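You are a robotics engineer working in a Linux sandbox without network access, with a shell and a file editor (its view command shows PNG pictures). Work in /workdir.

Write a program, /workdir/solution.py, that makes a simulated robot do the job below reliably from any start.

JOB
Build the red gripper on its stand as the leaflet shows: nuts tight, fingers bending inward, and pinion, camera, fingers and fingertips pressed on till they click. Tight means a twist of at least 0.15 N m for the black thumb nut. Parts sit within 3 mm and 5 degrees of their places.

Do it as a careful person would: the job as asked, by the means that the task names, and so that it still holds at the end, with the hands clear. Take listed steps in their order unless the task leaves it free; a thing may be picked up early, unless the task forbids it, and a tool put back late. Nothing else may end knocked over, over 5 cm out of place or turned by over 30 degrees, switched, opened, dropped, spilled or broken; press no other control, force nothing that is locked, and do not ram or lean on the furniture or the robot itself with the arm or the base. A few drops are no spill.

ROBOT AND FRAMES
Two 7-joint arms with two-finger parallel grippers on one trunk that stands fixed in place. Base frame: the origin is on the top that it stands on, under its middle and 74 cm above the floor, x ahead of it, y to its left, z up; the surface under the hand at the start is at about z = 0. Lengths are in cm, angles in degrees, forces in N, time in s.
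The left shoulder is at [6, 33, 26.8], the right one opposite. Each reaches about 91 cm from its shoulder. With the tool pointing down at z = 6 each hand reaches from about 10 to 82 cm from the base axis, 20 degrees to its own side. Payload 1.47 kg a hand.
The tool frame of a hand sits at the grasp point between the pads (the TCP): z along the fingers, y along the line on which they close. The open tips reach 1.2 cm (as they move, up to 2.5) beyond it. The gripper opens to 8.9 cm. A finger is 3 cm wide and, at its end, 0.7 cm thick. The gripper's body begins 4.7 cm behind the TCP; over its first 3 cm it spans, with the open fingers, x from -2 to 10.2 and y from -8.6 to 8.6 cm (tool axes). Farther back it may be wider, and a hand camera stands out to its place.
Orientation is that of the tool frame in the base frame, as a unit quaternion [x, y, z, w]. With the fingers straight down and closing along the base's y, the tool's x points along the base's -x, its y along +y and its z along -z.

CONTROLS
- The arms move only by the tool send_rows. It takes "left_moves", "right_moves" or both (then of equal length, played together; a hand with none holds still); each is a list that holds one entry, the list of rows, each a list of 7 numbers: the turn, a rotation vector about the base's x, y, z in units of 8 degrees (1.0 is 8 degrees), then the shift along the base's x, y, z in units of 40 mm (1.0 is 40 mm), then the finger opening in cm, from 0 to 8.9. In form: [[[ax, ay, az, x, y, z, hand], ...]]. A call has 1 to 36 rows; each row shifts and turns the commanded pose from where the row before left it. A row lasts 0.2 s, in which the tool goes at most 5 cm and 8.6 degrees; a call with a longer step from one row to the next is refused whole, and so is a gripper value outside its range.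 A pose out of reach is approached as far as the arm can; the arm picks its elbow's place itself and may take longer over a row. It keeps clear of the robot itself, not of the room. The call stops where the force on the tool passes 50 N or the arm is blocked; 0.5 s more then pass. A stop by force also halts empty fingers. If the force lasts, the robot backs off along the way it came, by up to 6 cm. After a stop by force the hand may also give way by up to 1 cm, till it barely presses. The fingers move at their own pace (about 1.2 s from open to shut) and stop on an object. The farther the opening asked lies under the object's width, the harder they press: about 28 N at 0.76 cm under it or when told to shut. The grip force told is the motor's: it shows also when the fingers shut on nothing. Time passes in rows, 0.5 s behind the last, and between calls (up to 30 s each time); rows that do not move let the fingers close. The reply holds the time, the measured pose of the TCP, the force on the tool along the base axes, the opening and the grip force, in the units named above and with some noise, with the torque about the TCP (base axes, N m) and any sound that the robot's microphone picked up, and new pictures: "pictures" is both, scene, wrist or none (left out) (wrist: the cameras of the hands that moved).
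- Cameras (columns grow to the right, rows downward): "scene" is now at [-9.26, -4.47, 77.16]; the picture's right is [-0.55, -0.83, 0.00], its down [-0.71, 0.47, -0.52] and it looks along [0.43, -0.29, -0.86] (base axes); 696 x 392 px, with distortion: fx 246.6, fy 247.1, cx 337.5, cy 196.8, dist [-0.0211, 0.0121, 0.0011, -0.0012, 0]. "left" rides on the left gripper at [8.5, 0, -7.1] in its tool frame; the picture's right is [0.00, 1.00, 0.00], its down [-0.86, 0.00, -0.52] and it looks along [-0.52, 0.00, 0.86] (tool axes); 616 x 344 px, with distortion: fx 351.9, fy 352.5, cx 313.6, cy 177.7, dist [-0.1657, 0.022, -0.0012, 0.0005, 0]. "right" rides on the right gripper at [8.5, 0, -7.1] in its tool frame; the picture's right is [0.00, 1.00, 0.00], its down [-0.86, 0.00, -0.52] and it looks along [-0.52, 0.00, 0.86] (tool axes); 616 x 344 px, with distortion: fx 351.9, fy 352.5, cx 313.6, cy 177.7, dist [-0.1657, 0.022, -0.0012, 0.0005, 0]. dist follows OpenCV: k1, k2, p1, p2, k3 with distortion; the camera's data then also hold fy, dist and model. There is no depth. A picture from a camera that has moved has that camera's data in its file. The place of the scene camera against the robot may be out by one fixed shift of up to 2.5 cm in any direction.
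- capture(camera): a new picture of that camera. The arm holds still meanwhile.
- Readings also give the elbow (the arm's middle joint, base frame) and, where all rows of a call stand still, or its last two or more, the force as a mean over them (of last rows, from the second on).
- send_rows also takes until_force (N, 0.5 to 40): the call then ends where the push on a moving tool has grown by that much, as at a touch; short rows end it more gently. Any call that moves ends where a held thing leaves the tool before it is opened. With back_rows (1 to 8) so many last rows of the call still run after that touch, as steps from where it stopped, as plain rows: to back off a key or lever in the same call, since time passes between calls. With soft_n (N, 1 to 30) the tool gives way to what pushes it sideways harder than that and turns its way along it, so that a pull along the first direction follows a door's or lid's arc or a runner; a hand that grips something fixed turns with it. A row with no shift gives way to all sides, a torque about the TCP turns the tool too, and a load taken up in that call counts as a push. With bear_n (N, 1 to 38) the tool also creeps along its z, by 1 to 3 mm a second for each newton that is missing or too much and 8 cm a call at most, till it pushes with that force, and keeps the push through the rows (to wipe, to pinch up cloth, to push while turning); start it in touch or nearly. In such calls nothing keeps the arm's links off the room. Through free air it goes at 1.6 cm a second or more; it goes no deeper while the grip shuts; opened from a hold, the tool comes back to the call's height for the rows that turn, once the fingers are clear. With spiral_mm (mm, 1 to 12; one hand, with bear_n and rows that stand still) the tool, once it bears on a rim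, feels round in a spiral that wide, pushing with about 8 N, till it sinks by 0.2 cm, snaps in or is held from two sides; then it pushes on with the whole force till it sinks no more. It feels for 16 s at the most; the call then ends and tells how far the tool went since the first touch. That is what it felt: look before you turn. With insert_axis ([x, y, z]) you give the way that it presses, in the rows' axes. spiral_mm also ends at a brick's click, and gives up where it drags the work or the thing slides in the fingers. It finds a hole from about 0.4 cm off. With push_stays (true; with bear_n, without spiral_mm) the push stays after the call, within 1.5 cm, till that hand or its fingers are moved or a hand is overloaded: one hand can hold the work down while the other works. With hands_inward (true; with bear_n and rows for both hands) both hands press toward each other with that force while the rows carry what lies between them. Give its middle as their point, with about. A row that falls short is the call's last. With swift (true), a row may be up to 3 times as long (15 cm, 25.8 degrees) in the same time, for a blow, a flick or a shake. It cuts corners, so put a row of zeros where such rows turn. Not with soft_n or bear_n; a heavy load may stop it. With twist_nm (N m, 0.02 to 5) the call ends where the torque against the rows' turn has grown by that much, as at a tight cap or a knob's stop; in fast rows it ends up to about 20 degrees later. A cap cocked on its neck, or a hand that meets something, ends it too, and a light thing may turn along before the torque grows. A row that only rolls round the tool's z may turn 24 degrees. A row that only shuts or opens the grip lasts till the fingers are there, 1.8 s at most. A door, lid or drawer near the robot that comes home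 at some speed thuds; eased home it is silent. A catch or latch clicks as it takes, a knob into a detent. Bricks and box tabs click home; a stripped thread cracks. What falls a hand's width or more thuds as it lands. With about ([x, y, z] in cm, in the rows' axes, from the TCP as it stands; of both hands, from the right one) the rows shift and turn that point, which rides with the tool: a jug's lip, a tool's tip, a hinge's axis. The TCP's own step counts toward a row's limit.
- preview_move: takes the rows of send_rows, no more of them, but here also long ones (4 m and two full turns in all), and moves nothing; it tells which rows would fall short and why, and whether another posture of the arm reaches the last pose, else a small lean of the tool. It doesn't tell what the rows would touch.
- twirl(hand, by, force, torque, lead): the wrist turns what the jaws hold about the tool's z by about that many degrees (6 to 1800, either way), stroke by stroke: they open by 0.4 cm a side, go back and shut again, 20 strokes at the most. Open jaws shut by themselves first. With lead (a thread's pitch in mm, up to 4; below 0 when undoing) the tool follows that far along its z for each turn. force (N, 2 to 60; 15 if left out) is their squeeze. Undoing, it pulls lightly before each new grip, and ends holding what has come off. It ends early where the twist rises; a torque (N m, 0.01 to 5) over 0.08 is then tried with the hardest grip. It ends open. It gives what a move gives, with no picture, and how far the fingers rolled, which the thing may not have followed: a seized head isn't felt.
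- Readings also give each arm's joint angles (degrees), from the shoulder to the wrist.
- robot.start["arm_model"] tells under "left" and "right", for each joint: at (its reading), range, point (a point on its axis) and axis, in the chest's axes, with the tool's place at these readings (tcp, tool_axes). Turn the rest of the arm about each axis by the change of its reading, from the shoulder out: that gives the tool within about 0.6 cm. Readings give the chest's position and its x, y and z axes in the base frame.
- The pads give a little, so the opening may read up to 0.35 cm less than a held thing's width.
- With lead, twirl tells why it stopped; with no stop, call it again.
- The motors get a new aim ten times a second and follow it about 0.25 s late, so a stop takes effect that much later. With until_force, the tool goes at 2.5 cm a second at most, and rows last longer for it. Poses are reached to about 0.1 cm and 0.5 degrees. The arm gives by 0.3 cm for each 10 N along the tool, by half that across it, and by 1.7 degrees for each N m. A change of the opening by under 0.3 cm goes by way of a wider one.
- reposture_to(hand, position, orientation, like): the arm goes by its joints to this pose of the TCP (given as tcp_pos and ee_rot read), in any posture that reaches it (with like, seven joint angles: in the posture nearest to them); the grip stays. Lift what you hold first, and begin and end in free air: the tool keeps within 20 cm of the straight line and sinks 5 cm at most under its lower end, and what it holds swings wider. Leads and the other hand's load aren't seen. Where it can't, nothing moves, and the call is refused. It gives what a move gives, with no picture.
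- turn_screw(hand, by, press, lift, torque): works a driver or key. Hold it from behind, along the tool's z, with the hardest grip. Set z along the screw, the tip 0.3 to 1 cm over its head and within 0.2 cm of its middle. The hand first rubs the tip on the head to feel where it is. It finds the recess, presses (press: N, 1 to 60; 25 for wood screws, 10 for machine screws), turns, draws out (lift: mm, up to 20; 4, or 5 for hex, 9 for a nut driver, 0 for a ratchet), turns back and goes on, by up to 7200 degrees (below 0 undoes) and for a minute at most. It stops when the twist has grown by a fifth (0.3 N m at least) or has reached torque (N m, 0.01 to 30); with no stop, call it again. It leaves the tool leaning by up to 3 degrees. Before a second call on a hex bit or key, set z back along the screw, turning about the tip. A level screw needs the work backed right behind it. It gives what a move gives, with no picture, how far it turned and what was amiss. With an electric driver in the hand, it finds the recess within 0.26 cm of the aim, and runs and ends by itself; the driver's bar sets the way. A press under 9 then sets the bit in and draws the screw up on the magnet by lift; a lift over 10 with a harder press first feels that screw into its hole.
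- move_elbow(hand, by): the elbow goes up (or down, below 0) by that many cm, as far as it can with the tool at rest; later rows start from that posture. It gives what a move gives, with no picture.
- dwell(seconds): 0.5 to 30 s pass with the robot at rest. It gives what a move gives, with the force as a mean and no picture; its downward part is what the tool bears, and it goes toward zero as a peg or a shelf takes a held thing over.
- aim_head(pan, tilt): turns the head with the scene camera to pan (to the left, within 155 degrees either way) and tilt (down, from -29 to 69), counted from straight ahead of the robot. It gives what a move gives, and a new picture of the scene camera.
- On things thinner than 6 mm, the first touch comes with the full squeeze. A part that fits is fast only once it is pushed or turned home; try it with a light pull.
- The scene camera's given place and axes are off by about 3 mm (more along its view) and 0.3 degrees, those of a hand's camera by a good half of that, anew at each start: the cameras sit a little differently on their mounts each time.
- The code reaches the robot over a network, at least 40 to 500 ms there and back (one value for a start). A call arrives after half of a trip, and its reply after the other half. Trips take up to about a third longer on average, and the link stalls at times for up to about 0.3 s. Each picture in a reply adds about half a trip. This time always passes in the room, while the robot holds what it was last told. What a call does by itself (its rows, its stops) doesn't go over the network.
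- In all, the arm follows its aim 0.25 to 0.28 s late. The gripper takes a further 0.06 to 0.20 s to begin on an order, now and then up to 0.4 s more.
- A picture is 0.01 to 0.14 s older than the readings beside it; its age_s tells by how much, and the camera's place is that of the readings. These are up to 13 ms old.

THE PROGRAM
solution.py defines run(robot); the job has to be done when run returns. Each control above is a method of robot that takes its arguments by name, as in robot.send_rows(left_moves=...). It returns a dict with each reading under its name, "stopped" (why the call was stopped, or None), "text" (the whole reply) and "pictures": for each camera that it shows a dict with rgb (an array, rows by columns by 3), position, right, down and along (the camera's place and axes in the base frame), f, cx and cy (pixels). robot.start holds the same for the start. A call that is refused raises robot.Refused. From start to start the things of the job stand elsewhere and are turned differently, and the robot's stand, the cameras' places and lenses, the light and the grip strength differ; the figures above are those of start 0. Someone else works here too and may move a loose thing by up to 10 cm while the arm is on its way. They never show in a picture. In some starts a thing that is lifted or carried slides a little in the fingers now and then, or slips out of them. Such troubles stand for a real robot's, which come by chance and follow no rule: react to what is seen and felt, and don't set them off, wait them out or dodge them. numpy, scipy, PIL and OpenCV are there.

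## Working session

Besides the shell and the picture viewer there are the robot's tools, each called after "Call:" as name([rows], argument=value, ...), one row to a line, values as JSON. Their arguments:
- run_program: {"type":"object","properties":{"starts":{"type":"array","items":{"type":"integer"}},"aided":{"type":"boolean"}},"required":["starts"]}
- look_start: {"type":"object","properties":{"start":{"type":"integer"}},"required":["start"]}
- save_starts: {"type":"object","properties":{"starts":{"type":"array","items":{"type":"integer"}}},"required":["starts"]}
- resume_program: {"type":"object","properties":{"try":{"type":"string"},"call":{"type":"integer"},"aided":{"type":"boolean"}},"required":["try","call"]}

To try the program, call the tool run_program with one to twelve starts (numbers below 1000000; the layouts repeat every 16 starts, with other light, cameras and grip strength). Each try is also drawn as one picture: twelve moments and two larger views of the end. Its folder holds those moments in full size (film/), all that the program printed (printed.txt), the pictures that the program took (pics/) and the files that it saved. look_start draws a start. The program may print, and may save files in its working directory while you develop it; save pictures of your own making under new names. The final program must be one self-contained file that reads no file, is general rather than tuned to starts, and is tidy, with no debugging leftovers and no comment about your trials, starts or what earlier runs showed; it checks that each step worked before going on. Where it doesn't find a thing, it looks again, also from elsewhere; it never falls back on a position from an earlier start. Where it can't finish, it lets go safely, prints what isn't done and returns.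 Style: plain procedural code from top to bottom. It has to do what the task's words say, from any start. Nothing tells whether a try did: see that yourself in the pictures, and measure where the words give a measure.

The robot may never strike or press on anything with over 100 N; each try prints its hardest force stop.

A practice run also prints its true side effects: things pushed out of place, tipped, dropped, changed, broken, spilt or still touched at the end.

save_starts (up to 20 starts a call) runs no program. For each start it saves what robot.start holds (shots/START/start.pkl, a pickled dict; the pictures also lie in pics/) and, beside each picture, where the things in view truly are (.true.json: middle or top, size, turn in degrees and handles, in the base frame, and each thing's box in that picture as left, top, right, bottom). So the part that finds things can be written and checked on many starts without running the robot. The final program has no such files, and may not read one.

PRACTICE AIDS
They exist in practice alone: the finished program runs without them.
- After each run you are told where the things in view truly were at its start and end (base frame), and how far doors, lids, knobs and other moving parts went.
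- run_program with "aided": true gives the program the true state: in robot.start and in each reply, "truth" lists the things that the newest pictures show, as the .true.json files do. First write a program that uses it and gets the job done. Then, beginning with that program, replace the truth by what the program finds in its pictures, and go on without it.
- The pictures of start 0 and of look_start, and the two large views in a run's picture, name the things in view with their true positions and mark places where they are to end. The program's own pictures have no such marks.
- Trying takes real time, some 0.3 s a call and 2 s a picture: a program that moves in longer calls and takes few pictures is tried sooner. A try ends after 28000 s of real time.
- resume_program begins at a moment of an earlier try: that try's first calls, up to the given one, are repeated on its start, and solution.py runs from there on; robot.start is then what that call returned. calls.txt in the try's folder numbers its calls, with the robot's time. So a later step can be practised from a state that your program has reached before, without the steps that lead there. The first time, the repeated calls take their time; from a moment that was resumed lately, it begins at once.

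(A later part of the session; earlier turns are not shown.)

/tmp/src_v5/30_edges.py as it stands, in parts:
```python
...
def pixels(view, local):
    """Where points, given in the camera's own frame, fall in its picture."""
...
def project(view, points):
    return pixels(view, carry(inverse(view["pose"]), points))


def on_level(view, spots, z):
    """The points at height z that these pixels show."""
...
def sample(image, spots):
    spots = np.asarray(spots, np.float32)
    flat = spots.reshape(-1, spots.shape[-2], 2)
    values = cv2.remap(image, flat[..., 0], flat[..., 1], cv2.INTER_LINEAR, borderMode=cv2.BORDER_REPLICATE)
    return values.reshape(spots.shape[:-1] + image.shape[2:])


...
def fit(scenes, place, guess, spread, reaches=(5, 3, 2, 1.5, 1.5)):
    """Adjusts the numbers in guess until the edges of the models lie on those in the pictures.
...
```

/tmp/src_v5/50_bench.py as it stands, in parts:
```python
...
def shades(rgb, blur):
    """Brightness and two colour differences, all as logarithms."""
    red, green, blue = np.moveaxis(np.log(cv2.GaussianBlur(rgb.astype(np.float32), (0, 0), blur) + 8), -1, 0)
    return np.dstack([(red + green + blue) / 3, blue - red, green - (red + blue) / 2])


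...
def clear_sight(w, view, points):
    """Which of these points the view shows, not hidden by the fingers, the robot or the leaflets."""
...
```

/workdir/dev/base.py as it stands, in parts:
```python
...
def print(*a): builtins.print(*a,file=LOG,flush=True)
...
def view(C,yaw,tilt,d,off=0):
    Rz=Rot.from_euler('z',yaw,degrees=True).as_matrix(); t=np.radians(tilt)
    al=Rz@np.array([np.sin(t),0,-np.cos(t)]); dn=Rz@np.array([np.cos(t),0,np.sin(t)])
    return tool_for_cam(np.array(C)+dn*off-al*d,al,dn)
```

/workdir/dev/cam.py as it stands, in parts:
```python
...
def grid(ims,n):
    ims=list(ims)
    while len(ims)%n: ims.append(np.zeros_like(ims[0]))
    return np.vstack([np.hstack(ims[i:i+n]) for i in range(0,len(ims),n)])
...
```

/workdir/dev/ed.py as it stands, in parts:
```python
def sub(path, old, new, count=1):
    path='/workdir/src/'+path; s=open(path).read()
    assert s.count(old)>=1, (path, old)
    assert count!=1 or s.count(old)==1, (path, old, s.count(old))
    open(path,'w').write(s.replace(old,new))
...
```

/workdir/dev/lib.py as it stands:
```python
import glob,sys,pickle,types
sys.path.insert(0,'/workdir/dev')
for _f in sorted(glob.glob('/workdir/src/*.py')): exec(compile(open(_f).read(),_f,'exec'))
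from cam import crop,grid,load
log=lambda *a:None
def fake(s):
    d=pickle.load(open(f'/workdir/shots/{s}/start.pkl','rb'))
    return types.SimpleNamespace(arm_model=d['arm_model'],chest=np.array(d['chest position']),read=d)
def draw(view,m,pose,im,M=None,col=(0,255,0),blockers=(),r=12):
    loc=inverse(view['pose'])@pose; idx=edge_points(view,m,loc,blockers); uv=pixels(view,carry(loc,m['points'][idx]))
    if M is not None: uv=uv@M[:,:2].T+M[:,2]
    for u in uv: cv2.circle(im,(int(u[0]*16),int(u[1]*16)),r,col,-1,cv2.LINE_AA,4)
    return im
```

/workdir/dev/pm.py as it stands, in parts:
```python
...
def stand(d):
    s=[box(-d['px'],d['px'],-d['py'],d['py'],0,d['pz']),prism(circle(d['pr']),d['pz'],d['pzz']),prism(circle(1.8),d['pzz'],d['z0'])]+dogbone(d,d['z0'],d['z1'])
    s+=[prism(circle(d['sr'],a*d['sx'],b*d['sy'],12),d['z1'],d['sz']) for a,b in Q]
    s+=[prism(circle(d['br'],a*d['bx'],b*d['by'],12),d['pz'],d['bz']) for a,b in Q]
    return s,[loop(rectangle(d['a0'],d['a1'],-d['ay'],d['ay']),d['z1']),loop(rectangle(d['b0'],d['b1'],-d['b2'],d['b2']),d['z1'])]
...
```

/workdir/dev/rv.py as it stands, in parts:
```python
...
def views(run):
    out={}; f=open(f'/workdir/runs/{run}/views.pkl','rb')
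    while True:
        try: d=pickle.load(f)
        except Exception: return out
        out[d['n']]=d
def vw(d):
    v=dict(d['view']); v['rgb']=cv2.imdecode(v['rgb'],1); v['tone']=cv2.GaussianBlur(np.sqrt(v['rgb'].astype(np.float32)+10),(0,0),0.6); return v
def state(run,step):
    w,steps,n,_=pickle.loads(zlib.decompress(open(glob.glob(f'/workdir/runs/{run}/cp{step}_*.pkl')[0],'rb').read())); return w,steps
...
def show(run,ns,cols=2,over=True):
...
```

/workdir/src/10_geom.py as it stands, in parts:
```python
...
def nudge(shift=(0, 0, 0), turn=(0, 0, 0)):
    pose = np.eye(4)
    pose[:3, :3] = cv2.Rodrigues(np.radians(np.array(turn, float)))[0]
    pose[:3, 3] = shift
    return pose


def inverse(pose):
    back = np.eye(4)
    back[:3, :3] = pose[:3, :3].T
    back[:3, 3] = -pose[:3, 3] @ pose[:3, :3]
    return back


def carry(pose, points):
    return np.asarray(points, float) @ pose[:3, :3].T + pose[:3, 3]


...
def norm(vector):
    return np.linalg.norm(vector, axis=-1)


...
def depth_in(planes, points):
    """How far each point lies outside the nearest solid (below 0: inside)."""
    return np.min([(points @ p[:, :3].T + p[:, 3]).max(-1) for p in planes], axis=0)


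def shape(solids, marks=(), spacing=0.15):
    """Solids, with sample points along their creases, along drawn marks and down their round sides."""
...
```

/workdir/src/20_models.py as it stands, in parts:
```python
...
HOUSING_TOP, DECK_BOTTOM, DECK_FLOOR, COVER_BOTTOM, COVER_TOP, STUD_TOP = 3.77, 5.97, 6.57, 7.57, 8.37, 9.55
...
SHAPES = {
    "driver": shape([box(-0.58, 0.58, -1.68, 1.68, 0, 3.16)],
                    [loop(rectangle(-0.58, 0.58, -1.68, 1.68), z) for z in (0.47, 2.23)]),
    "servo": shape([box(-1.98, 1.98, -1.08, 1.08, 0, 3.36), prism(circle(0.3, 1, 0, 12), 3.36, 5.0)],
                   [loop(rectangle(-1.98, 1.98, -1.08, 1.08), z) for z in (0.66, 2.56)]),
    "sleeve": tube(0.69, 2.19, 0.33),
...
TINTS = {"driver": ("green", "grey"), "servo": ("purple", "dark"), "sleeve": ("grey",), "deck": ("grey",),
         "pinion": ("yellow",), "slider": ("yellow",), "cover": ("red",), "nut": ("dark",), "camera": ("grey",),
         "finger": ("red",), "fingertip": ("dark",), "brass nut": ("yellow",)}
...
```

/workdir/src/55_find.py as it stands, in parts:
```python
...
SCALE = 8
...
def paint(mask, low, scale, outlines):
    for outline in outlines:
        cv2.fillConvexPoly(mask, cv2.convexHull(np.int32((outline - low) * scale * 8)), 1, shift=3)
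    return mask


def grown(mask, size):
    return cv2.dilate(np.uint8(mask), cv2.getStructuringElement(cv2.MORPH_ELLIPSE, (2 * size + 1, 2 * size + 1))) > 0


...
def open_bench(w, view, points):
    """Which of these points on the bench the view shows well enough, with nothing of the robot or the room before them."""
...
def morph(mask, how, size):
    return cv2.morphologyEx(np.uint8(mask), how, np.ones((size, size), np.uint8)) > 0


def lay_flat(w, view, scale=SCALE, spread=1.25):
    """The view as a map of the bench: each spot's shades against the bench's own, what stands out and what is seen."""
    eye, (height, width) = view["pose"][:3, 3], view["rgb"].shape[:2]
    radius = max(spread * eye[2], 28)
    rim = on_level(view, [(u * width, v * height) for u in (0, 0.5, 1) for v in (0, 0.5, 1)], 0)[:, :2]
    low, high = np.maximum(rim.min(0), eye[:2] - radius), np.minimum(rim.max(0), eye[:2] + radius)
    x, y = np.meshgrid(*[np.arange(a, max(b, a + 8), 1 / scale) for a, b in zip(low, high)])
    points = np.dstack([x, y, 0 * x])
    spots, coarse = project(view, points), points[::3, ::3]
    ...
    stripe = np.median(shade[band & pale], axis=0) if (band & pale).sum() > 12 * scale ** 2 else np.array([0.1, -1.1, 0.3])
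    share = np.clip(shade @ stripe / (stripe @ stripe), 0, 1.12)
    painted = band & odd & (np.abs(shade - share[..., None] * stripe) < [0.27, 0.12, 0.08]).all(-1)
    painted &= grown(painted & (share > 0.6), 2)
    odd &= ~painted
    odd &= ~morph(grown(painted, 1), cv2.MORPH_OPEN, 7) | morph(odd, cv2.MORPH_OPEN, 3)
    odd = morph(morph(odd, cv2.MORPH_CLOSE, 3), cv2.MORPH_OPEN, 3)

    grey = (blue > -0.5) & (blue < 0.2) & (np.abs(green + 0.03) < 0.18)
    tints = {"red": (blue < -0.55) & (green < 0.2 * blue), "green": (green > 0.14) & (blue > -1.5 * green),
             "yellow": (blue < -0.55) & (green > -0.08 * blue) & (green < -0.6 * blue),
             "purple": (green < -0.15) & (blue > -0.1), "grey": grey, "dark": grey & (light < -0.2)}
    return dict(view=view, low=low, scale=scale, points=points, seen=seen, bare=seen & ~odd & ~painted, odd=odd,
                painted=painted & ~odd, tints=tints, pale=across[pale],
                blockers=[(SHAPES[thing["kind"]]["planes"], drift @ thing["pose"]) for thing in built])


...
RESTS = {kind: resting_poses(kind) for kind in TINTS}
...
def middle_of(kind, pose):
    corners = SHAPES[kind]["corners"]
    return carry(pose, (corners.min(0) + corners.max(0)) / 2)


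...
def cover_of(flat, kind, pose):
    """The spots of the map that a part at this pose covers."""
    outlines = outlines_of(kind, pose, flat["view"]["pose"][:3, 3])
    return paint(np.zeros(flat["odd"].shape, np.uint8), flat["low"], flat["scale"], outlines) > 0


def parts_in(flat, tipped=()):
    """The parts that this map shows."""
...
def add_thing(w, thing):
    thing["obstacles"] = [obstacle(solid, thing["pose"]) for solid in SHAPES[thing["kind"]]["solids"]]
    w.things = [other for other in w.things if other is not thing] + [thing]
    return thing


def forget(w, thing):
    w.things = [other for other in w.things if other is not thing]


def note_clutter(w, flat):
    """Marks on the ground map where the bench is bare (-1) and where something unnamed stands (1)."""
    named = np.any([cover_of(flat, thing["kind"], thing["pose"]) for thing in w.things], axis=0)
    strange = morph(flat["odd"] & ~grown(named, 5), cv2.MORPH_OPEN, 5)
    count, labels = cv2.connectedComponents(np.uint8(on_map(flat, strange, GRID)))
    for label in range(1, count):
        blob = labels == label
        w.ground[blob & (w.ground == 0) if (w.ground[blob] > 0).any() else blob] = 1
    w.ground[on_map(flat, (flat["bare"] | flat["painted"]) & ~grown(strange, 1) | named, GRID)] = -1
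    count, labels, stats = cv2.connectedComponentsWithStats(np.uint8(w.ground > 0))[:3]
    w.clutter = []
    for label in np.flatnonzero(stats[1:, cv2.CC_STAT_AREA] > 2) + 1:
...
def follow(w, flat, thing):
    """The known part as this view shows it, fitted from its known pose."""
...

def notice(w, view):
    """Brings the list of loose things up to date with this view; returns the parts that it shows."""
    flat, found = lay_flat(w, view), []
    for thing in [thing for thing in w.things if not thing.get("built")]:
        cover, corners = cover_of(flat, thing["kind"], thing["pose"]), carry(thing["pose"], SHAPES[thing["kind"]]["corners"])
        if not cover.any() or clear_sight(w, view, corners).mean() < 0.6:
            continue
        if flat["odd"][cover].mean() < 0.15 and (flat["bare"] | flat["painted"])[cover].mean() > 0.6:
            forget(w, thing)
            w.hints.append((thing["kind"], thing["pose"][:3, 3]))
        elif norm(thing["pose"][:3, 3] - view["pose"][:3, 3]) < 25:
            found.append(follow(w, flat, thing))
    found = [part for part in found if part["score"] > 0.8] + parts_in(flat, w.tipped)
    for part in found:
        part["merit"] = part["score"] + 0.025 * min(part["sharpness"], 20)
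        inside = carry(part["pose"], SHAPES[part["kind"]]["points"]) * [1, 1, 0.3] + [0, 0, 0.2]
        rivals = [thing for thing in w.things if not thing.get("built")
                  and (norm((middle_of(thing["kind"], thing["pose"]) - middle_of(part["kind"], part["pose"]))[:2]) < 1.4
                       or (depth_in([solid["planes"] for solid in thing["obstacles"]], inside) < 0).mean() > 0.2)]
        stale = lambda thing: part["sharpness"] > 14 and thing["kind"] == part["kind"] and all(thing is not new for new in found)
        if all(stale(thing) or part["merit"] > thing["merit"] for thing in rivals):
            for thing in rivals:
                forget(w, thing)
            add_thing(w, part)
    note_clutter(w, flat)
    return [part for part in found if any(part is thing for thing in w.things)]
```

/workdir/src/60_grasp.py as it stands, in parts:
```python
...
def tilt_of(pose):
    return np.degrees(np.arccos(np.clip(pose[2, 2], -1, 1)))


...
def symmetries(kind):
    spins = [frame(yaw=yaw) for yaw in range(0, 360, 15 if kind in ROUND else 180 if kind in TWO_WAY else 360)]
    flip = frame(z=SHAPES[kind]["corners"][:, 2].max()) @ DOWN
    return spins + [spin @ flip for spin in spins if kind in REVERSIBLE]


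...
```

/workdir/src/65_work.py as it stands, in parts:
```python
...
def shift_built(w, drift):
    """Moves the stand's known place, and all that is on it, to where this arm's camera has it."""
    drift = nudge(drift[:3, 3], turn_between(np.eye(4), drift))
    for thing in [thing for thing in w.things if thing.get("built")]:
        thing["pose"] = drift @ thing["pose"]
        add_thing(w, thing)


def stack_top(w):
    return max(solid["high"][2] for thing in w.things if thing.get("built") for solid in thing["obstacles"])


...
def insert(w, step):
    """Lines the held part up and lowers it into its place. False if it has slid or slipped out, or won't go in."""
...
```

View /workdir/v/a.png

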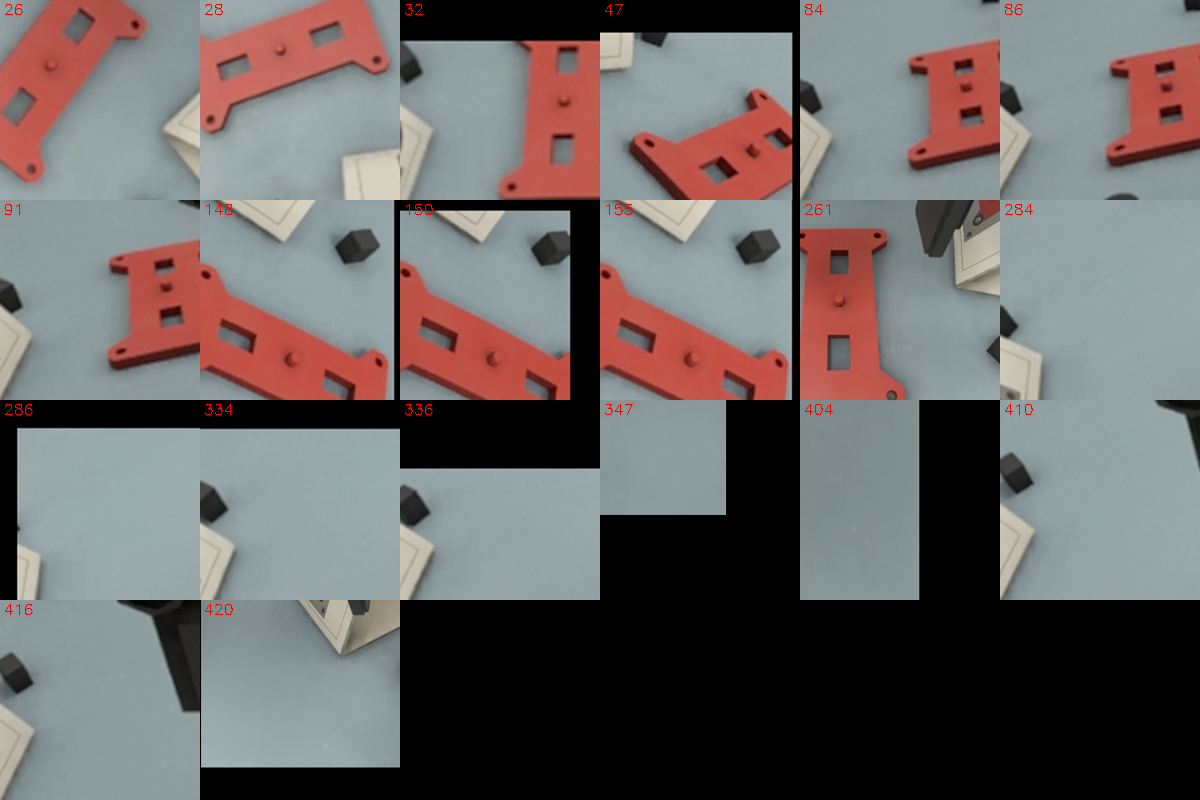

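```bash
cd /workdir && cat dev/t46.py; cat > dev/t50.py <<'E'
exec(open('/workdir/dev/rv.py').read())
w,steps=state('023_start23',1); V=views('023_start23')
print([(round(tilt_of(r)),r[2,:3].round(2)) for r in RESTS['servo']])
print({k:[round(tilt_of(r)) for r in R] for k,R in RESTS.items()})
ims=[]
for n in (77,86,92,107):
    v=vw(V[n]); flat=lay_flat(w,v)
    P=parts_in(flat,{'servo'})
    print(n,[(p['kind'],p['pose'][:3,3].round(1),round(p['score'],2),round(p['support'],2),{k:round(s,2) for k,s in p['scores'].items()}) for p in P if norm(p['pose'][:2,3]-[21.6,24.6])<5])
    c=np.int32((np.array([21.6,24.6])-flat['low'])*SCALE); im=sample(v['rgb'],project(v,flat['points']))[:,:,::-1].copy()
    im2=im.copy(); im2[flat['odd']]=(0,0,255); im2[flat['odd']&(flat['tints']['purple']|flat['tints']['dark'])]=(0,255,0); im2[flat['painted']]=(255,0,0); im2[~flat['seen']]=0
    for i in (im,im2): ims.append(cv2.resize(cv2.getRectSubPix(i,(100,100),tuple(map(float,c))),None,fx=3,fy=3,interpolation=0))
cv2.imwrite('/workdir/v/a.png',grid(ims,4))
E
python3 dev/t50.py
```

```text
exec(open('/workdir/dev/rv.py').read())
def redo(run,step,n,kind):
    w,steps=state(run,step); V=views(run); d=V[n]; v=vw(d)
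    w.things=[t for t in w.things if t.get('built')]
    for k,p,b in d['things']:
        if not b: add_thing(w,dict(kind=k,pose=p,score=1.0,merit=0.9,scores={k:1},sharpness=10))
    flat=lay_flat(w,v)
    for t in w.things:
        if t['kind']==kind and not t.get('built'):
            f=follow(w,flat,t); print(n,t['pose'][:2,3],f['pose'][:2,3],f['support'],f['marks'],f['score'])
    print([(p['kind'],round(p['score'],2)) for p in parts_in(flat,w.tipped)])
    return w,v,flat
if __name__=='__main__' and sys.argv[0].endswith('t46.py'):
    for n in (74,82,93): redo('022_start22',1,n,'servo')
    redo('022_start27',8,289,'slider')
    redo('022_start30',8,221,'slider')
    redo('022_start31',4,149,'sleeve')
[(0, array([0., 0., 1.])), (90, array([1., 0., 0.])), (149, array([ 0.52,  0.  , -0.85])), (90, array([0., 1., 0.])), (90, array([-0., -1.,  0.])), (90, array([-1.,  0.,  0.]))]
{'driver': [0, 90, 90, 180], 'servo': [0, 90, 149, 90, 90, 90], 'sleeve': [0, 90], 'deck': [0, 94, 94, 180], 'pinion': [0, 90], 'slider': [0, 101, 125, 98, 156], 'cover': [0, 90, 90, 180], 'nut': [0, 90, 62, 180], 'camera': [0, 90, 124, 180], 'finger': [0, 115, 95, 95, 82], 'fingertip': [0, 90, 90, 180], 'brass nut': [0, 90, 59, 180]}
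77 [('sleeve', array([21.9, 27.1,  0. ]), np.float64(0.93), np.float64(0.71), {'driver': np.float64(0.41), 'servo': np.float64(0.91), 'sleeve': np.float64(0.93), 'fingertip': np.float64(0.67)}), ('fingertip', array([26.4, 23.5,  0. ]), np.float64(1.23), np.float64(0.84), {'driver': np.float64(0.68), 'sleeve': 0, 'nut': np.float64(0.18), 'camera': np.float64(0.27), 'fingertip': np.float64(1.23)}), ('servo', array([20.4, 22.4,  2. ]), np.float64(0.88), np.float64(0.61), {'servo': np.float64(0.88), 'sleeve': np.float64(0.07), 'nut': 0, 'camera': np.float64(0.02), 'fingertip': np.float64(0.68)})]
86 [('servo', array([20.2, 22.4,  2. ]), np.float64(0.94), np.float64(0.68), {'driver': np.float64(0.76), 'servo': np.float64(0.94), 'camera': np.float64(0.09)}), ('fingertip', array([26.3, 23.4,  0. ]), np.float64(1.24), np.float64(0.79), {'driver': np.float64(1.05), 'sleeve': 0, 'nut': np.float64(0.06), 'camera': 0, 'fingertip': np.float64(1.24)}), ('sleeve', array([21.7, 27.1,  0. ]), np.float64(0.92), np.float64(0.62), {'sleeve': np.float64(0.92)})]
92 [('servo', array([20.3, 22.3,  2. ]), np.float64(1.0), np.float64(0.72), {'driver': np.float64(0.88), 'servo': np.float64(1.0), 'sleeve': np.float64(0.5), 'nut': np.float64(0.6), 'camera': np.float64(0.03), 'fingertip': np.float64(0.6)}), ('fingertip', array([26.3, 23.5,  0. ]), np.float64(1.28), np.float64(0.83), {'driver': np.float64(0.91), 'sleeve': 0, 'nut': np.float64(0.24), 'camera': np.float64(0.27), 'fingertip': np.float64(1.28)})]
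107 [('servo', array([20.2, 22.4,  2. ]), np.float64(0.95), np.float64(0.68), {'driver': np.float64(0.74), 'servo': np.float64(0.95)}), ('fingertip', array([26.3, 23.4,  0. ]), np.float64(1.23), np.float64(0.79), {'driver': np.float64(1.01), 'sleeve': 0, 'nut': np.float64(0.13), 'camera': 0, 'fingertip': np.float64(1.23)}), ('sleeve', array([21.8, 27.1,  0. ]), np.float64(0.92), np.float64(0.64), {'sleeve': np.float64(0.92)})]
```

View /workdir/v/a.png

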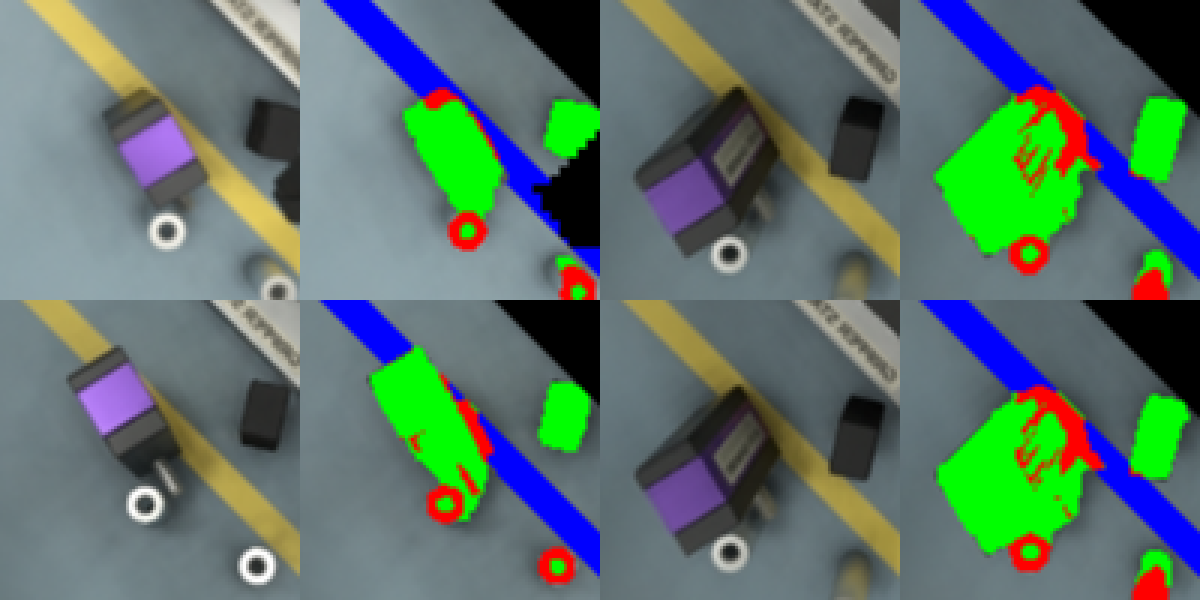

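```bash
cd /workdir && cp -r src /tmp/src_v6 && cat > dev/t51.py <<'E'
exec(open('/workdir/dev/rv.py').read())
import collections
S=collections.defaultdict(list)
for run in ('023_start32','023_start33','023_start35','023_start36','023_start37','023_start28'):
    w,steps=state(run,1); V=views(run)
    for n in list(V)[8::5]:
        d=V[n]; v=vw(d)
        if d['held']: continue
        sh=shades(v['rgb'],0.8)-w.bench_shade[v['hand']]
        lab=np.zeros(sh.shape[:2],np.uint8); names=['bench']
        sol=[(carry(p,s),k+(str(min(i,2) if i<5 else 5 if i<9 else 9) if k=='stand' else '')+('' if b else '_loose')) for k,p,b in d['things'] for i,s in enumerate(SHAPES[k]['solids'])]
        for s,k in sorted(sol,key=lambda a:a[0][...,2].max()):
            if k not in names: names.append(k)
            loc=carry(inverse(v['pose']),s.reshape(-1,3))
            if loc[:,2].min()<4 or (np.abs(loc[:,:2]).max(1)>1.5*loc[:,2]).any(): continue
            cv2.fillConvexPoly(lab,cv2.convexHull(np.int32(pixels(v,loc))),names.index(k))
        lab[215:]=255
        for i,k in enumerate(names):
            m=cv2.erode(np.uint8(lab==i),np.ones((5,5),np.uint8))>0
            if m.sum()>20: a=sh[m]; S[k].append(a[np.random.randint(len(a),size=100)])
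for k in sorted(S):
    a=np.vstack(S[k]); print(f'{k:18s}',*[np.percentile(a[:,c],[10,30,50,70,90]).round(2) for c in range(3)])
E
python3 dev/t51.py
```

```text
bench              [-0.29 -0.1  -0.01  0.06  0.14] [-0.21 -0.02 -0.01 -0.    0.01] [-0.01 -0.   -0.    0.    0.01]
brass nut_loose    [-1.02 -0.8  -0.69 -0.51 -0.11] [-1.57 -1.48 -1.41 -1.22 -0.87] [0.21 0.31 0.34 0.37 0.39]
camera             [-1.39 -1.07 -0.95 -0.72 -0.11] [-1.46 -0.43 -0.25 -0.23 -0.2 ] [-0.54 -0.13 -0.05 -0.04 -0.03]
camera_loose       [-2.09 -1.51 -1.12 -0.74 -0.2 ] [-0.22 -0.21 -0.18 -0.13 -0.03] [-0.04 -0.03 -0.02 -0.01  0.02]
cover              [-1.15 -0.83 -0.69 -0.56 -0.39] [-1.29 -1.2  -1.13 -1.04 -0.8 ] [-0.49 -0.45 -0.42 -0.39 -0.3 ]
cover_loose        [-0.91 -0.53 -0.46 -0.41 -0.29] [-1.33 -1.22 -1.16 -1.1  -0.95] [-0.5  -0.47 -0.44 -0.42 -0.36]
deck               [-1.15 -0.88 -0.77 -0.68 -0.51] [-1.02 -0.19 -0.17 -0.16 -0.13] [-0.08 -0.04 -0.03 -0.02 -0.01]
deck_loose         [-1.3  -1.04 -0.59 -0.45 -0.3 ] [-0.19 -0.18 -0.17 -0.13 -0.04] [-0.04 -0.03 -0.03 -0.02 -0.01]
driver             [-2.29 -1.93 -1.3  -0.59 -0.2 ] [-0.28 -0.22 -0.2  -0.17 -0.08] [-0.03 -0.02 -0.    0.05  0.49]
driver_loose       [-1.52 -1.19 -1.1  -0.56 -0.01] [-0.22 -0.03  0.02  0.1   0.14] [-0.02 -0.    0.14  0.41  0.47]
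finger             [-1.59 -1.29 -1.01 -0.88 -0.76] [-1.46 -1.4  -1.26 -1.08 -0.2 ] [-0.53 -0.5  -0.46 -0.4  -0.03]
finger_loose       [-1.34 -1.06 -0.91 -0.8  -0.64] [-1.4  -1.3  -1.16 -1.07 -0.74] [-0.53 -0.49 -0.45 -0.41 -0.27]
fingertip          [-1.5  -1.25 -1.17 -1.07 -1.03] [-0.22 -0.21 -0.2  -0.19 -0.18] [-0.05 -0.04 -0.03 -0.03 -0.02]
fingertip_loose    [-1.78 -1.52 -1.11 -0.88 -0.76] [-0.24 -0.2  -0.18 -0.16 -0.07] [-0.04 -0.04 -0.03 -0.02 -0.  ]
nut                [-2.15 -1.54 -1.32 -1.13 -0.76] [-0.77 -0.2  -0.17 -0.15 -0.12] [-0.31 -0.08 -0.07 -0.06 -0.03]
nut_loose          [-1.98 -1.57 -1.32 -1.02 -0.66] [-0.19 -0.16 -0.14 -0.08  0.04] [-0.07 -0.06 -0.05 -0.03 -0.  ]
pinion             [-1.57 -1.11 -0.84 -0.59 -0.27] [-1.54 -1.43 -1.38 -1.18 -0.58] [-0.52 -0.43 -0.05  0.32  0.38]
pinion_loose       [-1.37 -0.7  -0.4  -0.23  0.08] [-1.67 -1.46 -1.43 -1.38 -1.16] [0.24 0.31 0.34 0.35 0.4 ]
servo              [-2.18 -1.72 -1.11 -0.69 -0.43] [-0.98 -0.23 -0.2  -0.18 -0.13] [-0.37 -0.04 -0.03 -0.02  0.01]
servo_loose        [-1.36 -1.11 -1.02 -0.93 -0.73] [-0.21 -0.06  0.1   0.35  0.37] [-0.53 -0.5  -0.23 -0.03 -0.01]
sleeve             [-1.06 -0.62 -0.46 -0.38 -0.28] [-0.19 -0.16 -0.12 -0.1  -0.06] [-0.03 -0.02 -0.01 -0.01 -0.  ]
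sleeve_loose       [-1.43 -0.72 -0.42 -0.27  0.17] [-0.22 -0.13 -0.04  0.01  0.03] [-0.02 -0.01  0.    0.01  0.04]
slider             [-1.28 -1.   -0.68 -0.47 -0.09] [-1.66 -1.5  -1.41 -1.33 -1.12] [-0.53 -0.48 -0.14  0.36  0.46]
slider_loose       [-1.38 -0.97 -0.66 -0.27 -0.06] [-1.65 -1.48 -1.38 -1.28 -0.93] [0.22 0.35 0.39 0.43 0.51]
stand0             [-0.62 -0.07  0.15  0.34  0.52] [-0.25 -0.21 -0.2  -0.19 -0.06] [-0.04 -0.03 -0.03 -0.02 -0.  ]
stand1             [-0.76 -0.52 -0.16  0.19  0.59] [-0.24 -0.22 -0.22 -0.2  -0.19] [-0.05 -0.03 -0.02 -0.02 -0.01]
stand2             [-1.64 -1.34 -1.17 -1.   -0.68] [-0.26 -0.22 -0.2  -0.19 -0.16] [-0.05 -0.03 -0.03 -0.02 -0.01]
stand5             [-1.37 -0.92 -0.72 -0.52 -0.15] [-1.23 -0.94 -0.24 -0.17 -0.09] [-0.46 -0.36 -0.04 -0.02 -0.  ]
stand9             [-1.16 -0.95 -0.79 -0.6  -0.29] [-0.21 -0.19 -0.18 -0.17 -0.16] [-0.05 -0.04 -0.04 -0.03 -0.02]
```

```bash
cd /workdir && cat dev/ed.py && cat > /tmp/e1.py <<'E'
import sys; sys.path.insert(0,'/workdir/dev')
from ed import sub
F='55_find.py'
sub(F,'''def lay_flat(w, view, scale=SCALE, spread=1.25):''','''def tints_of(light, blue, green):
    """The colours that these shades have, when given against the bench's own."""
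    grey = (blue > -0.5) & (blue < 0.2) & (np.abs(green + 0.03) < 0.18)
    return {"red": (blue < -0.55) & (green < 0.2 * blue), "green": (green > 0.14) & (blue > -1.5 * green),
            "yellow": (blue < -0.55) & (green > -0.08 * blue) & (green < -0.6 * blue),
            "purple": (green < -0.15) & (blue > -0.1), "grey": grey, "dark": grey & (light < -0.2),
            "black": grey & (light < -0.6), "steel": grey & (light > -0.55)}


def lay_flat(w, view, scale=SCALE, spread=1.25):''')
sub(F,'''
    grey = (blue > -0.5) & (blue < 0.2) & (np.abs(green + 0.03) < 0.18)
    tints = {"red": (blue < -0.55) & (green < 0.2 * blue), "green": (green > 0.14) & (blue > -1.5 * green),
             "yellow": (blue < -0.55) & (green > -0.08 * blue) & (green < -0.6 * blue),
             "purple": (green < -0.15) & (blue > -0.1), "grey": grey, "dark": grey & (light < -0.2)}
    return dict(view=view, low=low, scale=scale, points=points, seen=seen, bare=seen & ~odd & ~painted, odd=odd,
                painted=painted & ~odd, tints=tints, pale=across[pale],''','''    return dict(view=view, low=low, scale=scale, points=points, seen=seen, bare=seen & ~odd & ~painted, odd=odd,
                painted=painted & ~odd, tints=tints_of(light, blue, green), pale=across[pale],''')
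s=open('/workdir/src/'+F).read(); i=s.index('def notice(w, view):')
s=s[:i]+'''def merit_of(part):
    """How much a sighting counts against others in the same place: more for a big part and for a close view."""
    return part["score"] + 0.025 * min(part["sharpness"], 20) + 0.035 * np.ptp(SHAPES[part["kind"]]["corners"], axis=0).max()


def apart(first, second):
    return norm((middle_of(first["kind"], first["pose"]) - middle_of(second["kind"], second["pose"]))[:2])


def lies_in(first, second):
    """Whether a good share of the first part would be inside the second."""
    points = carry(first["pose"], SHAPES[first["kind"]]["points"]) * [1, 1, 0.3] + [0, 0, 0.2]
    return (depth_in(SHAPES[second["kind"]]["planes"], carry(inverse(second["pose"]), points)) < 0).mean() > 0.2


def enter(w, part, fresh):
    """Adds a sighting to the list of loose things, unless a better one claims its place; fresh are those of the same view."""
    part["score"] -= 0.1 * sum(thing["kind"] == part["kind"] and apart(thing, part) < 1.5
                               and abs(tilt_of(thing["pose"]) - tilt_of(part["pose"])) < 20 for thing in w.refuted)
    part["merit"] = merit_of(part)
    rivals = [thing for thing in loose_things(w) if apart(thing, part) < 1.4
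              or apart(thing, part) < 12 and (lies_in(part, thing) or lies_in(thing, part))]
    stale = lambda thing: part["sharpness"] > 14 and thing["kind"] == part["kind"] and not among(thing, fresh)
    if part["score"] > 0.8 and all(stale(thing) or part["merit"] > thing["merit"] for thing in rivals):
        for thing in rivals:
            forget(w, thing)
        add_thing(w, part)


def notice(w, view):
    """Brings the list of loose things up to date with this view; returns the parts that it shows."""
    flat, found = lay_flat(w, view), []
    for thing in loose_things(w):
        cover, corners = cover_of(flat, thing["kind"], thing["pose"]), carry(thing["pose"], SHAPES[thing["kind"]]["corners"])
        if not cover.any() or clear_sight(w, view, corners).mean() < 0.6:
            continue
        if flat["odd"][cover].mean() < 0.15 and (flat["bare"] | flat["painted"])[cover].mean() > 0.6:
            forget(w, thing)
            w.hints.append((thing["kind"], thing["pose"][:3, 3]))
        elif norm(thing["pose"][:3, 3] - view["pose"][:3, 3]) < 32:
            part = follow(w, flat, thing)
            thing["merit"] = min(thing["merit"], merit_of(part) + 0.2)
            found += [part] * (part["sharpness"] > 14)
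    found += parts_in(flat, w.tipped)
    for part in found:
        enter(w, part, found)
    note_clutter(w, flat)
    return [part for part in found if among(part, w.things)]
'''
s=s.replace('''def forget(w, thing):
    w.things = [other for other in w.things if other is not thing]
''','''def forget(w, thing):
    w.things = [other for other in w.things if other is not thing]


def among(thing, things):
    return any(thing is other for other in things)


def loose_things(w):
    return [thing for thing in w.things if not thing.get("built")]


def built_things(w):
    return [thing for thing in w.things if thing.get("built")]
''')
s=s.replace('''found += [part] * (part["sharpness"] > 14)''','''if part["sharpness"] > 14:
                found.append(part)''')
open('/workdir/src/'+F,'w').write(s)
E
python3 /tmp/e1.py && cat > src/63_astray.py <<'E'
# ---------------------------------------------------------------- finding a dropped part, however it lies

def surfaces(w):
    """The known solids, the lowest first, each with the colours that it may show."""
    solids = []
    for thing in w.things:
        for solid in SHAPES[thing["kind"]]["solids"]:
            housing = thing is w.stand and solid[1, 0, 2] == HOUSING_TOP
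            plate = thing is w.stand and solid[0, 0, 2] == 0
            tints = ("black",) if housing else ("steel",) if plate else TINTS.get(thing["kind"], ("grey",))
            solids.append((carry(thing["pose"], np.linspace(solid, np.roll(solid, 1, 1), 4, endpoint=False)).reshape(-1, 3), tints))
    return sorted(solids, key=lambda pair: pair[0][:, 2].max())


def foreign_map(w, view, kind):
    """For each pixel: 1 where it has this part's colour and nothing known explains that, -1 on the bare bench, else 0."""
    light, blue, green = np.moveaxis(shades(view["rgb"], 0.8) - w.bench_shade[view["hand"]], -1, 0)
    tints, (height, width) = tints_of(light, blue, green), light.shape
    ground = on_level(view, np.dstack(np.meshgrid(np.arange(2, width + 2, 4), np.arange(2, height + 2, 4))), 0)
    spread = lambda mask: mask.reshape(-1, (width + 3) // 4).repeat(4, 0).repeat(4, 1)[:height, :width]
    bare = (np.abs(blue) < 0.11) & (np.abs(green) < 0.1) & (np.abs(light + 0.1) < 0.4)
    known = bare | tints["yellow"] & spread(np.abs(carry(inverse(w.bench), ground)[:, 1] - w.stripe) < 1.2)
    for points, names in surfaces(w):
        local = carry(inverse(view["pose"]), points)
        if (local[:, 2] > 0.5 * norm(local)).all():
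            cover = paint(np.zeros(light.shape, np.uint8), 0, 1, [pixels(view, local)]) > 0
            known = known & grown(~cover, 3) | grown(cover, 3) & np.any([tints[name] for name in names], axis=0)
            bare &= ~cover
    foreign = morph(np.any([tints[name] for name in TINTS[kind]], axis=0) & ~known, cv2.MORPH_OPEN, 3)
    votes = (np.float32(foreign) - bare) * spread(open_bench(w, view, ground))
    return np.pad(cv2.GaussianBlur(votes, (0, 0), 1.2)[1:-1, 1:-1], 1)


def rough_poses(w, kind, views, places):
    """Poses near these places at which the part covers most of what is foreign in the views, the best first."""
    maps, dice = [foreign_map(w, view, kind) for view in views], np.random.default_rng(0)
    votes = lambda points: sum(sample(image, project(view, points)) for view, image in zip(views, maps)) - 9 * (points[..., 2] < -0.15)
    spots = dice.choice(places, (400, 500)) * [1, 1, 0] + dice.uniform([-16, -16, 0], [16, 16, stack_top(w) + 3], (400, 500, 3))
    seeds = spots.reshape(-1, 3)[np.argsort(-votes(spots).ravel() * dice.uniform(0.7, 1, 200000))[:150 + 5 * len(SHAPES[kind]["points"]) // 10]]
    middle = middle_of(kind, np.eye(4))
    points = dice.choice(SHAPES[kind]["points"], 70) - middle
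    merit = lambda turns, shifts: votes(points @ turns.transpose(0, 2, 1) + shifts[:, None]).mean(1)
    turns = Rotation.from_quat(dice.normal(size=(12000, 4))).as_matrix()
    shifts = dice.choice(seeds, 12000) - 0.7 * np.einsum("nij,nj->ni", turns, dice.choice(points, 12000))
    merits = merit(turns, shifts)
    for size in np.geomspace(1, 0.1, 150):
        best = np.argsort(-merits)[:int(300 + 1200 * size ** 3)]
        turns, shifts, merits = turns[best], shifts[best], merits[best]
        new_turns = Rotation.from_rotvec(dice.normal(size=shifts.shape) * 0.2 * size).as_matrix() @ turns
        new_shifts = shifts + dice.normal(size=shifts.shape) * size * (0.2 + 0.06 * norm(points).max())
        new_merits = merit(new_turns, new_shifts)
        better = new_merits > merits
        turns[better], shifts[better], merits[better] = new_turns[better], new_shifts[better], new_merits[better]
    kept = []
    for k in np.argsort(-merits):
        pose = nudge(shifts[k] - turns[k] @ middle)
        pose[:3, :3] = turns[k]
        if merits[k] > max(0.4, 0.6 * merits.max()) and len(kept) < 30 and not any(alike(kind, pose, other) for other, _ in kept):
            kept.append((pose, merits[k]))
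    return kept


def alike(kind, first, second):
    """Whether these two poses of the part look about the same."""
    offsets = inverse(first) @ second @ np.array(symmetries(kind))
    turned = np.trace(offsets[:, :3, :3], axis1=1, axis2=2).max() < 1 + 2 * np.cos(np.radians(25))
    return not turned and norm(middle_of(kind, first) - middle_of(kind, second)) < 1


def fit_freely(w, views, kind, pose):
    """Fits all six freedoms of a part to the views; each may be a little out against the first."""
    middle, backs = nudge(middle_of(kind, pose)), [inverse(view["pose"]) for view in views]
    placed = lambda n: middle @ nudge(n[:3], n[3:6]) @ inverse(middle) @ pose
    blockers = [(SHAPES[thing["kind"]]["planes"], thing["pose"]) for thing in w.things if norm(thing["pose"][:2, 3] - pose[:2, 3]) < 18]
    numbers, support = fit([(view, SHAPES[kind], blockers) for view in views],
                           lambda n, k: nudge((*n[6 + 2 * k:8 + 2 * k], 0)) @ backs[k] @ placed(n), np.zeros(6 + 2 * len(views)),
                           [0.5] * 3 + [15] * 3 + [0.03] * 2 * len(views), (7, 5, 4, 3, 2, 1.5))
    return placed(numbers), support
E
cat > dev/t52.py <<'E'
exec(open('/workdir/dev/rv.py').read())
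def setup(run,step,ns):
    w,steps=state(run,step); V=views(run); w.refuted=[]
    d=V[ns[-1]]; st=[p for k,p,b in d['things'] if k=='stand'][0]; shift_built(w,st@inverse(w.stand['pose']))
    w.things=built_things(w)
    for k,p,b in d['things']:
        if not b: add_thing(w,dict(kind=k,pose=p,score=1.0,merit=0.9,scores={k:1},sharpness=10))
    return w,steps,[vw(V[n]) for n in ns]
def test(run,step,ns,place):
    w,steps,vs=setup(run,step,ns); kind=steps[step]['kind']; t=time.time()
    R=rough_poses(w,kind,vs,np.array([place],float)); print(len(R),'t',time.time()-t); t=time.time()
    F=[(*fit_freely(w,vs,kind,p),m) for p,m in R]; print('t',time.time()-t)
    for p,s,m in F[:14]: print(middle_of(kind,p),p[:3,2],round(s,2),round(m,2))
    p=max(F,key=lambda f:f[1])[0] if F else np.eye(4); ims=[]
    for v in vs:
        m=foreign_map(w,v,kind); im=v['rgb'][:,:,::-1].copy(); draw(v,SHAPES[kind],p,im,r=8)
        ims+=[im[::-1,::-1],cv2.cvtColor(np.uint8(127+127*m),cv2.COLOR_GRAY2BGR)[::-1,::-1]]
    cv2.imwrite('/workdir/v/a.png',cv2.resize(grid(ims,4),None,fx=.6,fy=.6,interpolation=cv2.INTER_AREA))
if sys.argv[0].endswith('t52.py'): test(sys.argv[1],int(sys.argv[2]),list(map(int,sys.argv[3].split(','))),list(map(float,sys.argv[4].split(',')))+[0])
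E
python3 dev/t52.py 023_start38 6 230,232,234,236,238,246 29,-25
```

```text
def sub(path, old, new, count=1):
    path='/workdir/src/'+path; s=open(path).read()
    assert s.count(old)>=1, (path, old)
    assert count!=1 or s.count(old)==1, (path, old, s.count(old))
    open(path,'w').write(s.replace(old,new))
W='65_work.py'
30 t 1.6316070556640625
t 3.555616855621338
[ 31.097 -15.858   2.193] [0.018 0.204 0.979] 0.35 3.24
[ 31.085 -16.024   1.436] [-0.019 -0.129 -0.992] 0.31 3.01
[ 31.014 -15.619   2.367] [-0.088 -0.213 -0.973] 0.39 2.92
[ 31.083 -16.599   1.346] [-0.039  0.08   0.996] 0.23 2.9
[ 31.655 -15.363   4.092] [ 0.438 -0.895  0.083] 0.12 2.79
[ 30.735 -15.654   3.287] [-0.2   -0.298 -0.933] 0.25 2.7
[ 30.366 -16.677   2.385] [-0.128 -0.141 -0.982] 0.27 2.54
[ 30.412 -17.086   2.211] [0.113 0.181 0.977] 0.27 2.54
[ 30.468 -15.467   3.369] [-0.542  0.521  0.659] 0.22 2.54
[ 31.775 -15.81    3.935] [-0.552  0.803 -0.227] 0.12 2.5
[ 28.257 -16.334   6.883] [-0.363  0.908 -0.207] 0.16 2.46
[ 30.706 -15.285   3.447] [ 0.55  -0.484 -0.681] 0.27 2.42
[ 28.979 -15.276   7.168] [-0.734  0.586 -0.343] 0.1 2.41
[ 29.683 -14.987   6.639] [-0.643  0.507 -0.574] 0.18 2.4
```

View /workdir/v/a.png

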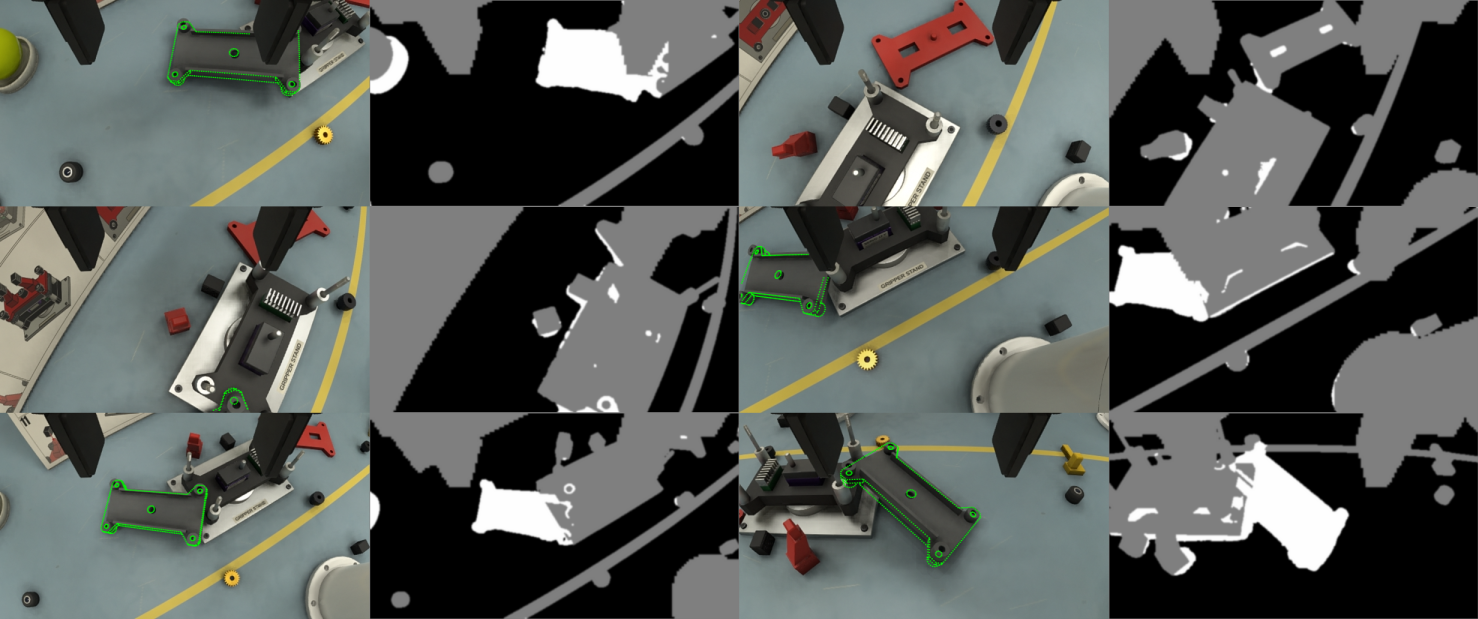

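```bash
cd /workdir && cat > /tmp/e2.py <<'E'
import sys; sys.path.insert(0,'/workdir/dev')
from ed import sub
F='63_astray.py'
sub(F,'''    known = bare | tints["yellow"] & spread(''','''    known = bare | (np.abs(blue) < 0.07) & (np.abs(green) < 0.1) & (np.abs(light + 0.5) < 0.5)
    known |= tints["yellow"] & spread(''')
sub(F,'''    votes = (np.float32(foreign) - bare) * spread(open_bench(w, view, ground))
    return np.pad(cv2.GaussianBlur(votes, (0, 0), 1.2)[1:-1, 1:-1], 1)''','''    slope = norm(np.dstack(np.gradient(view["tone"], axis=(0, 1))))
    votes = (np.float32(foreign) - bare + 1.5 * grown(foreign, 2) * slope ** 2 / (slope ** 2 + 0.15)) * spread(open_bench(w, view, ground))
    return np.pad(cv2.GaussianBlur(votes, (0, 0), 1.5)[1:-1, 1:-1], 1)''')
sub(F,"[0.03] * 2 * len(views), (7, 5, 4, 3, 2, 1.5))","[0.03] * 2 * len(views), (10, 7, 5, 4, 3, 2, 1.5))")
E
python3 /tmp/e2.py; sed -i 's/np.uint8(127+127\*m)/np.uint8(np.clip(90+80*m,0,255))/' dev/t52.py; python3 dev/t52.py 023_start38 6 230,232,234,236,238,246 29,-25; cp v/a.png v/b.png;  python3 dev/t52.py 023_start47 10 258,260,262,264,276,278,280 29,16
```

```text
25 t 1.5491414070129395
t 3.8751049041748047
[ 30.997 -15.556   2.971] [0.001 0.289 0.957] 0.75 5.81
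[ 31.119 -15.958   2.116] [-0.095  0.178  0.979] 0.35 5.2
[ 31.018 -15.674   2.794] [-0.008 -0.332 -0.943] 0.42 5.19
[ 31.096 -15.938   1.984] [-0.016 -0.271 -0.962] 0.43 4.85
[ 30.838 -15.587   3.514] [ 0.024 -0.458 -0.888] 0.28 4.41
[ 31.709 -15.429   4.369] [ 0.419 -0.906  0.064] 0.13 4.26
[ 30.489 -16.248   2.881] [ 0.449 -0.346 -0.824] 0.23 4.24
[ 30.846 -15.411   3.375] [-0.309  0.474  0.824] 0.36 4.17
[ 30.498 -15.963   3.693] [0.246 0.347 0.905] 0.23 4.01
[ 31.224 -15.323   5.417] [ 0.419 -0.907  0.042] 0.14 3.98
[ 31.128 -15.792   2.653] [ 0.3   -0.129  0.945] 0.25 3.94
[ 30.64  -15.471   4.429] [-0.511 -0.328 -0.795] 0.18 3.93
[ 30.097 -17.009   2.848] [0.156 0.146 0.977] 0.25 3.88
[ 30.423 -14.907   4.535] [ 0.59  -0.624 -0.512] 0.19 3.86
30 t 1.874948501586914
t 5.387584447860718
[29.407 17.307 10.417] [-0.019  0.017  1.   ] 0.77 4.37
[28.051 15.947  5.209] [-0.571  0.521 -0.634] 0.15 3.85
[28.252 17.774  6.627] [-0.651  0.658 -0.379] 0.16 3.79
[28.377 16.001  5.391] [ 0.585 -0.632  0.509] 0.16 3.79
[27.907 17.231  7.046] [-0.592  0.715 -0.372] 0.11 3.71
[28.537 17.548  7.996] [ 0.631 -0.627  0.456] 0.14 3.7
[29.133 16.523  7.638] [ 0.353 -0.89   0.287] 0.16 3.7
[29.167 16.825  6.124] [-0.459  0.595 -0.66 ] 0.14 3.69
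[28.334 15.985  5.848] [ 0.593 -0.607  0.53 ] 0.18 3.68
[28.619 16.035  8.065] [ 0.441 -0.818  0.37 ] 0.1 3.67
[29.22  16.472  4.643] [-0.54   0.56  -0.629] 0.18 3.66
[30.342 16.633  7.061] [-0.478  0.795 -0.373] 0.12 3.65
[29.928 16.693  6.531] [-0.494  0.788 -0.366] 0.14 3.65
[28.244 18.058  7.511] [-0.652  0.627 -0.427] 0.17 3.65
```

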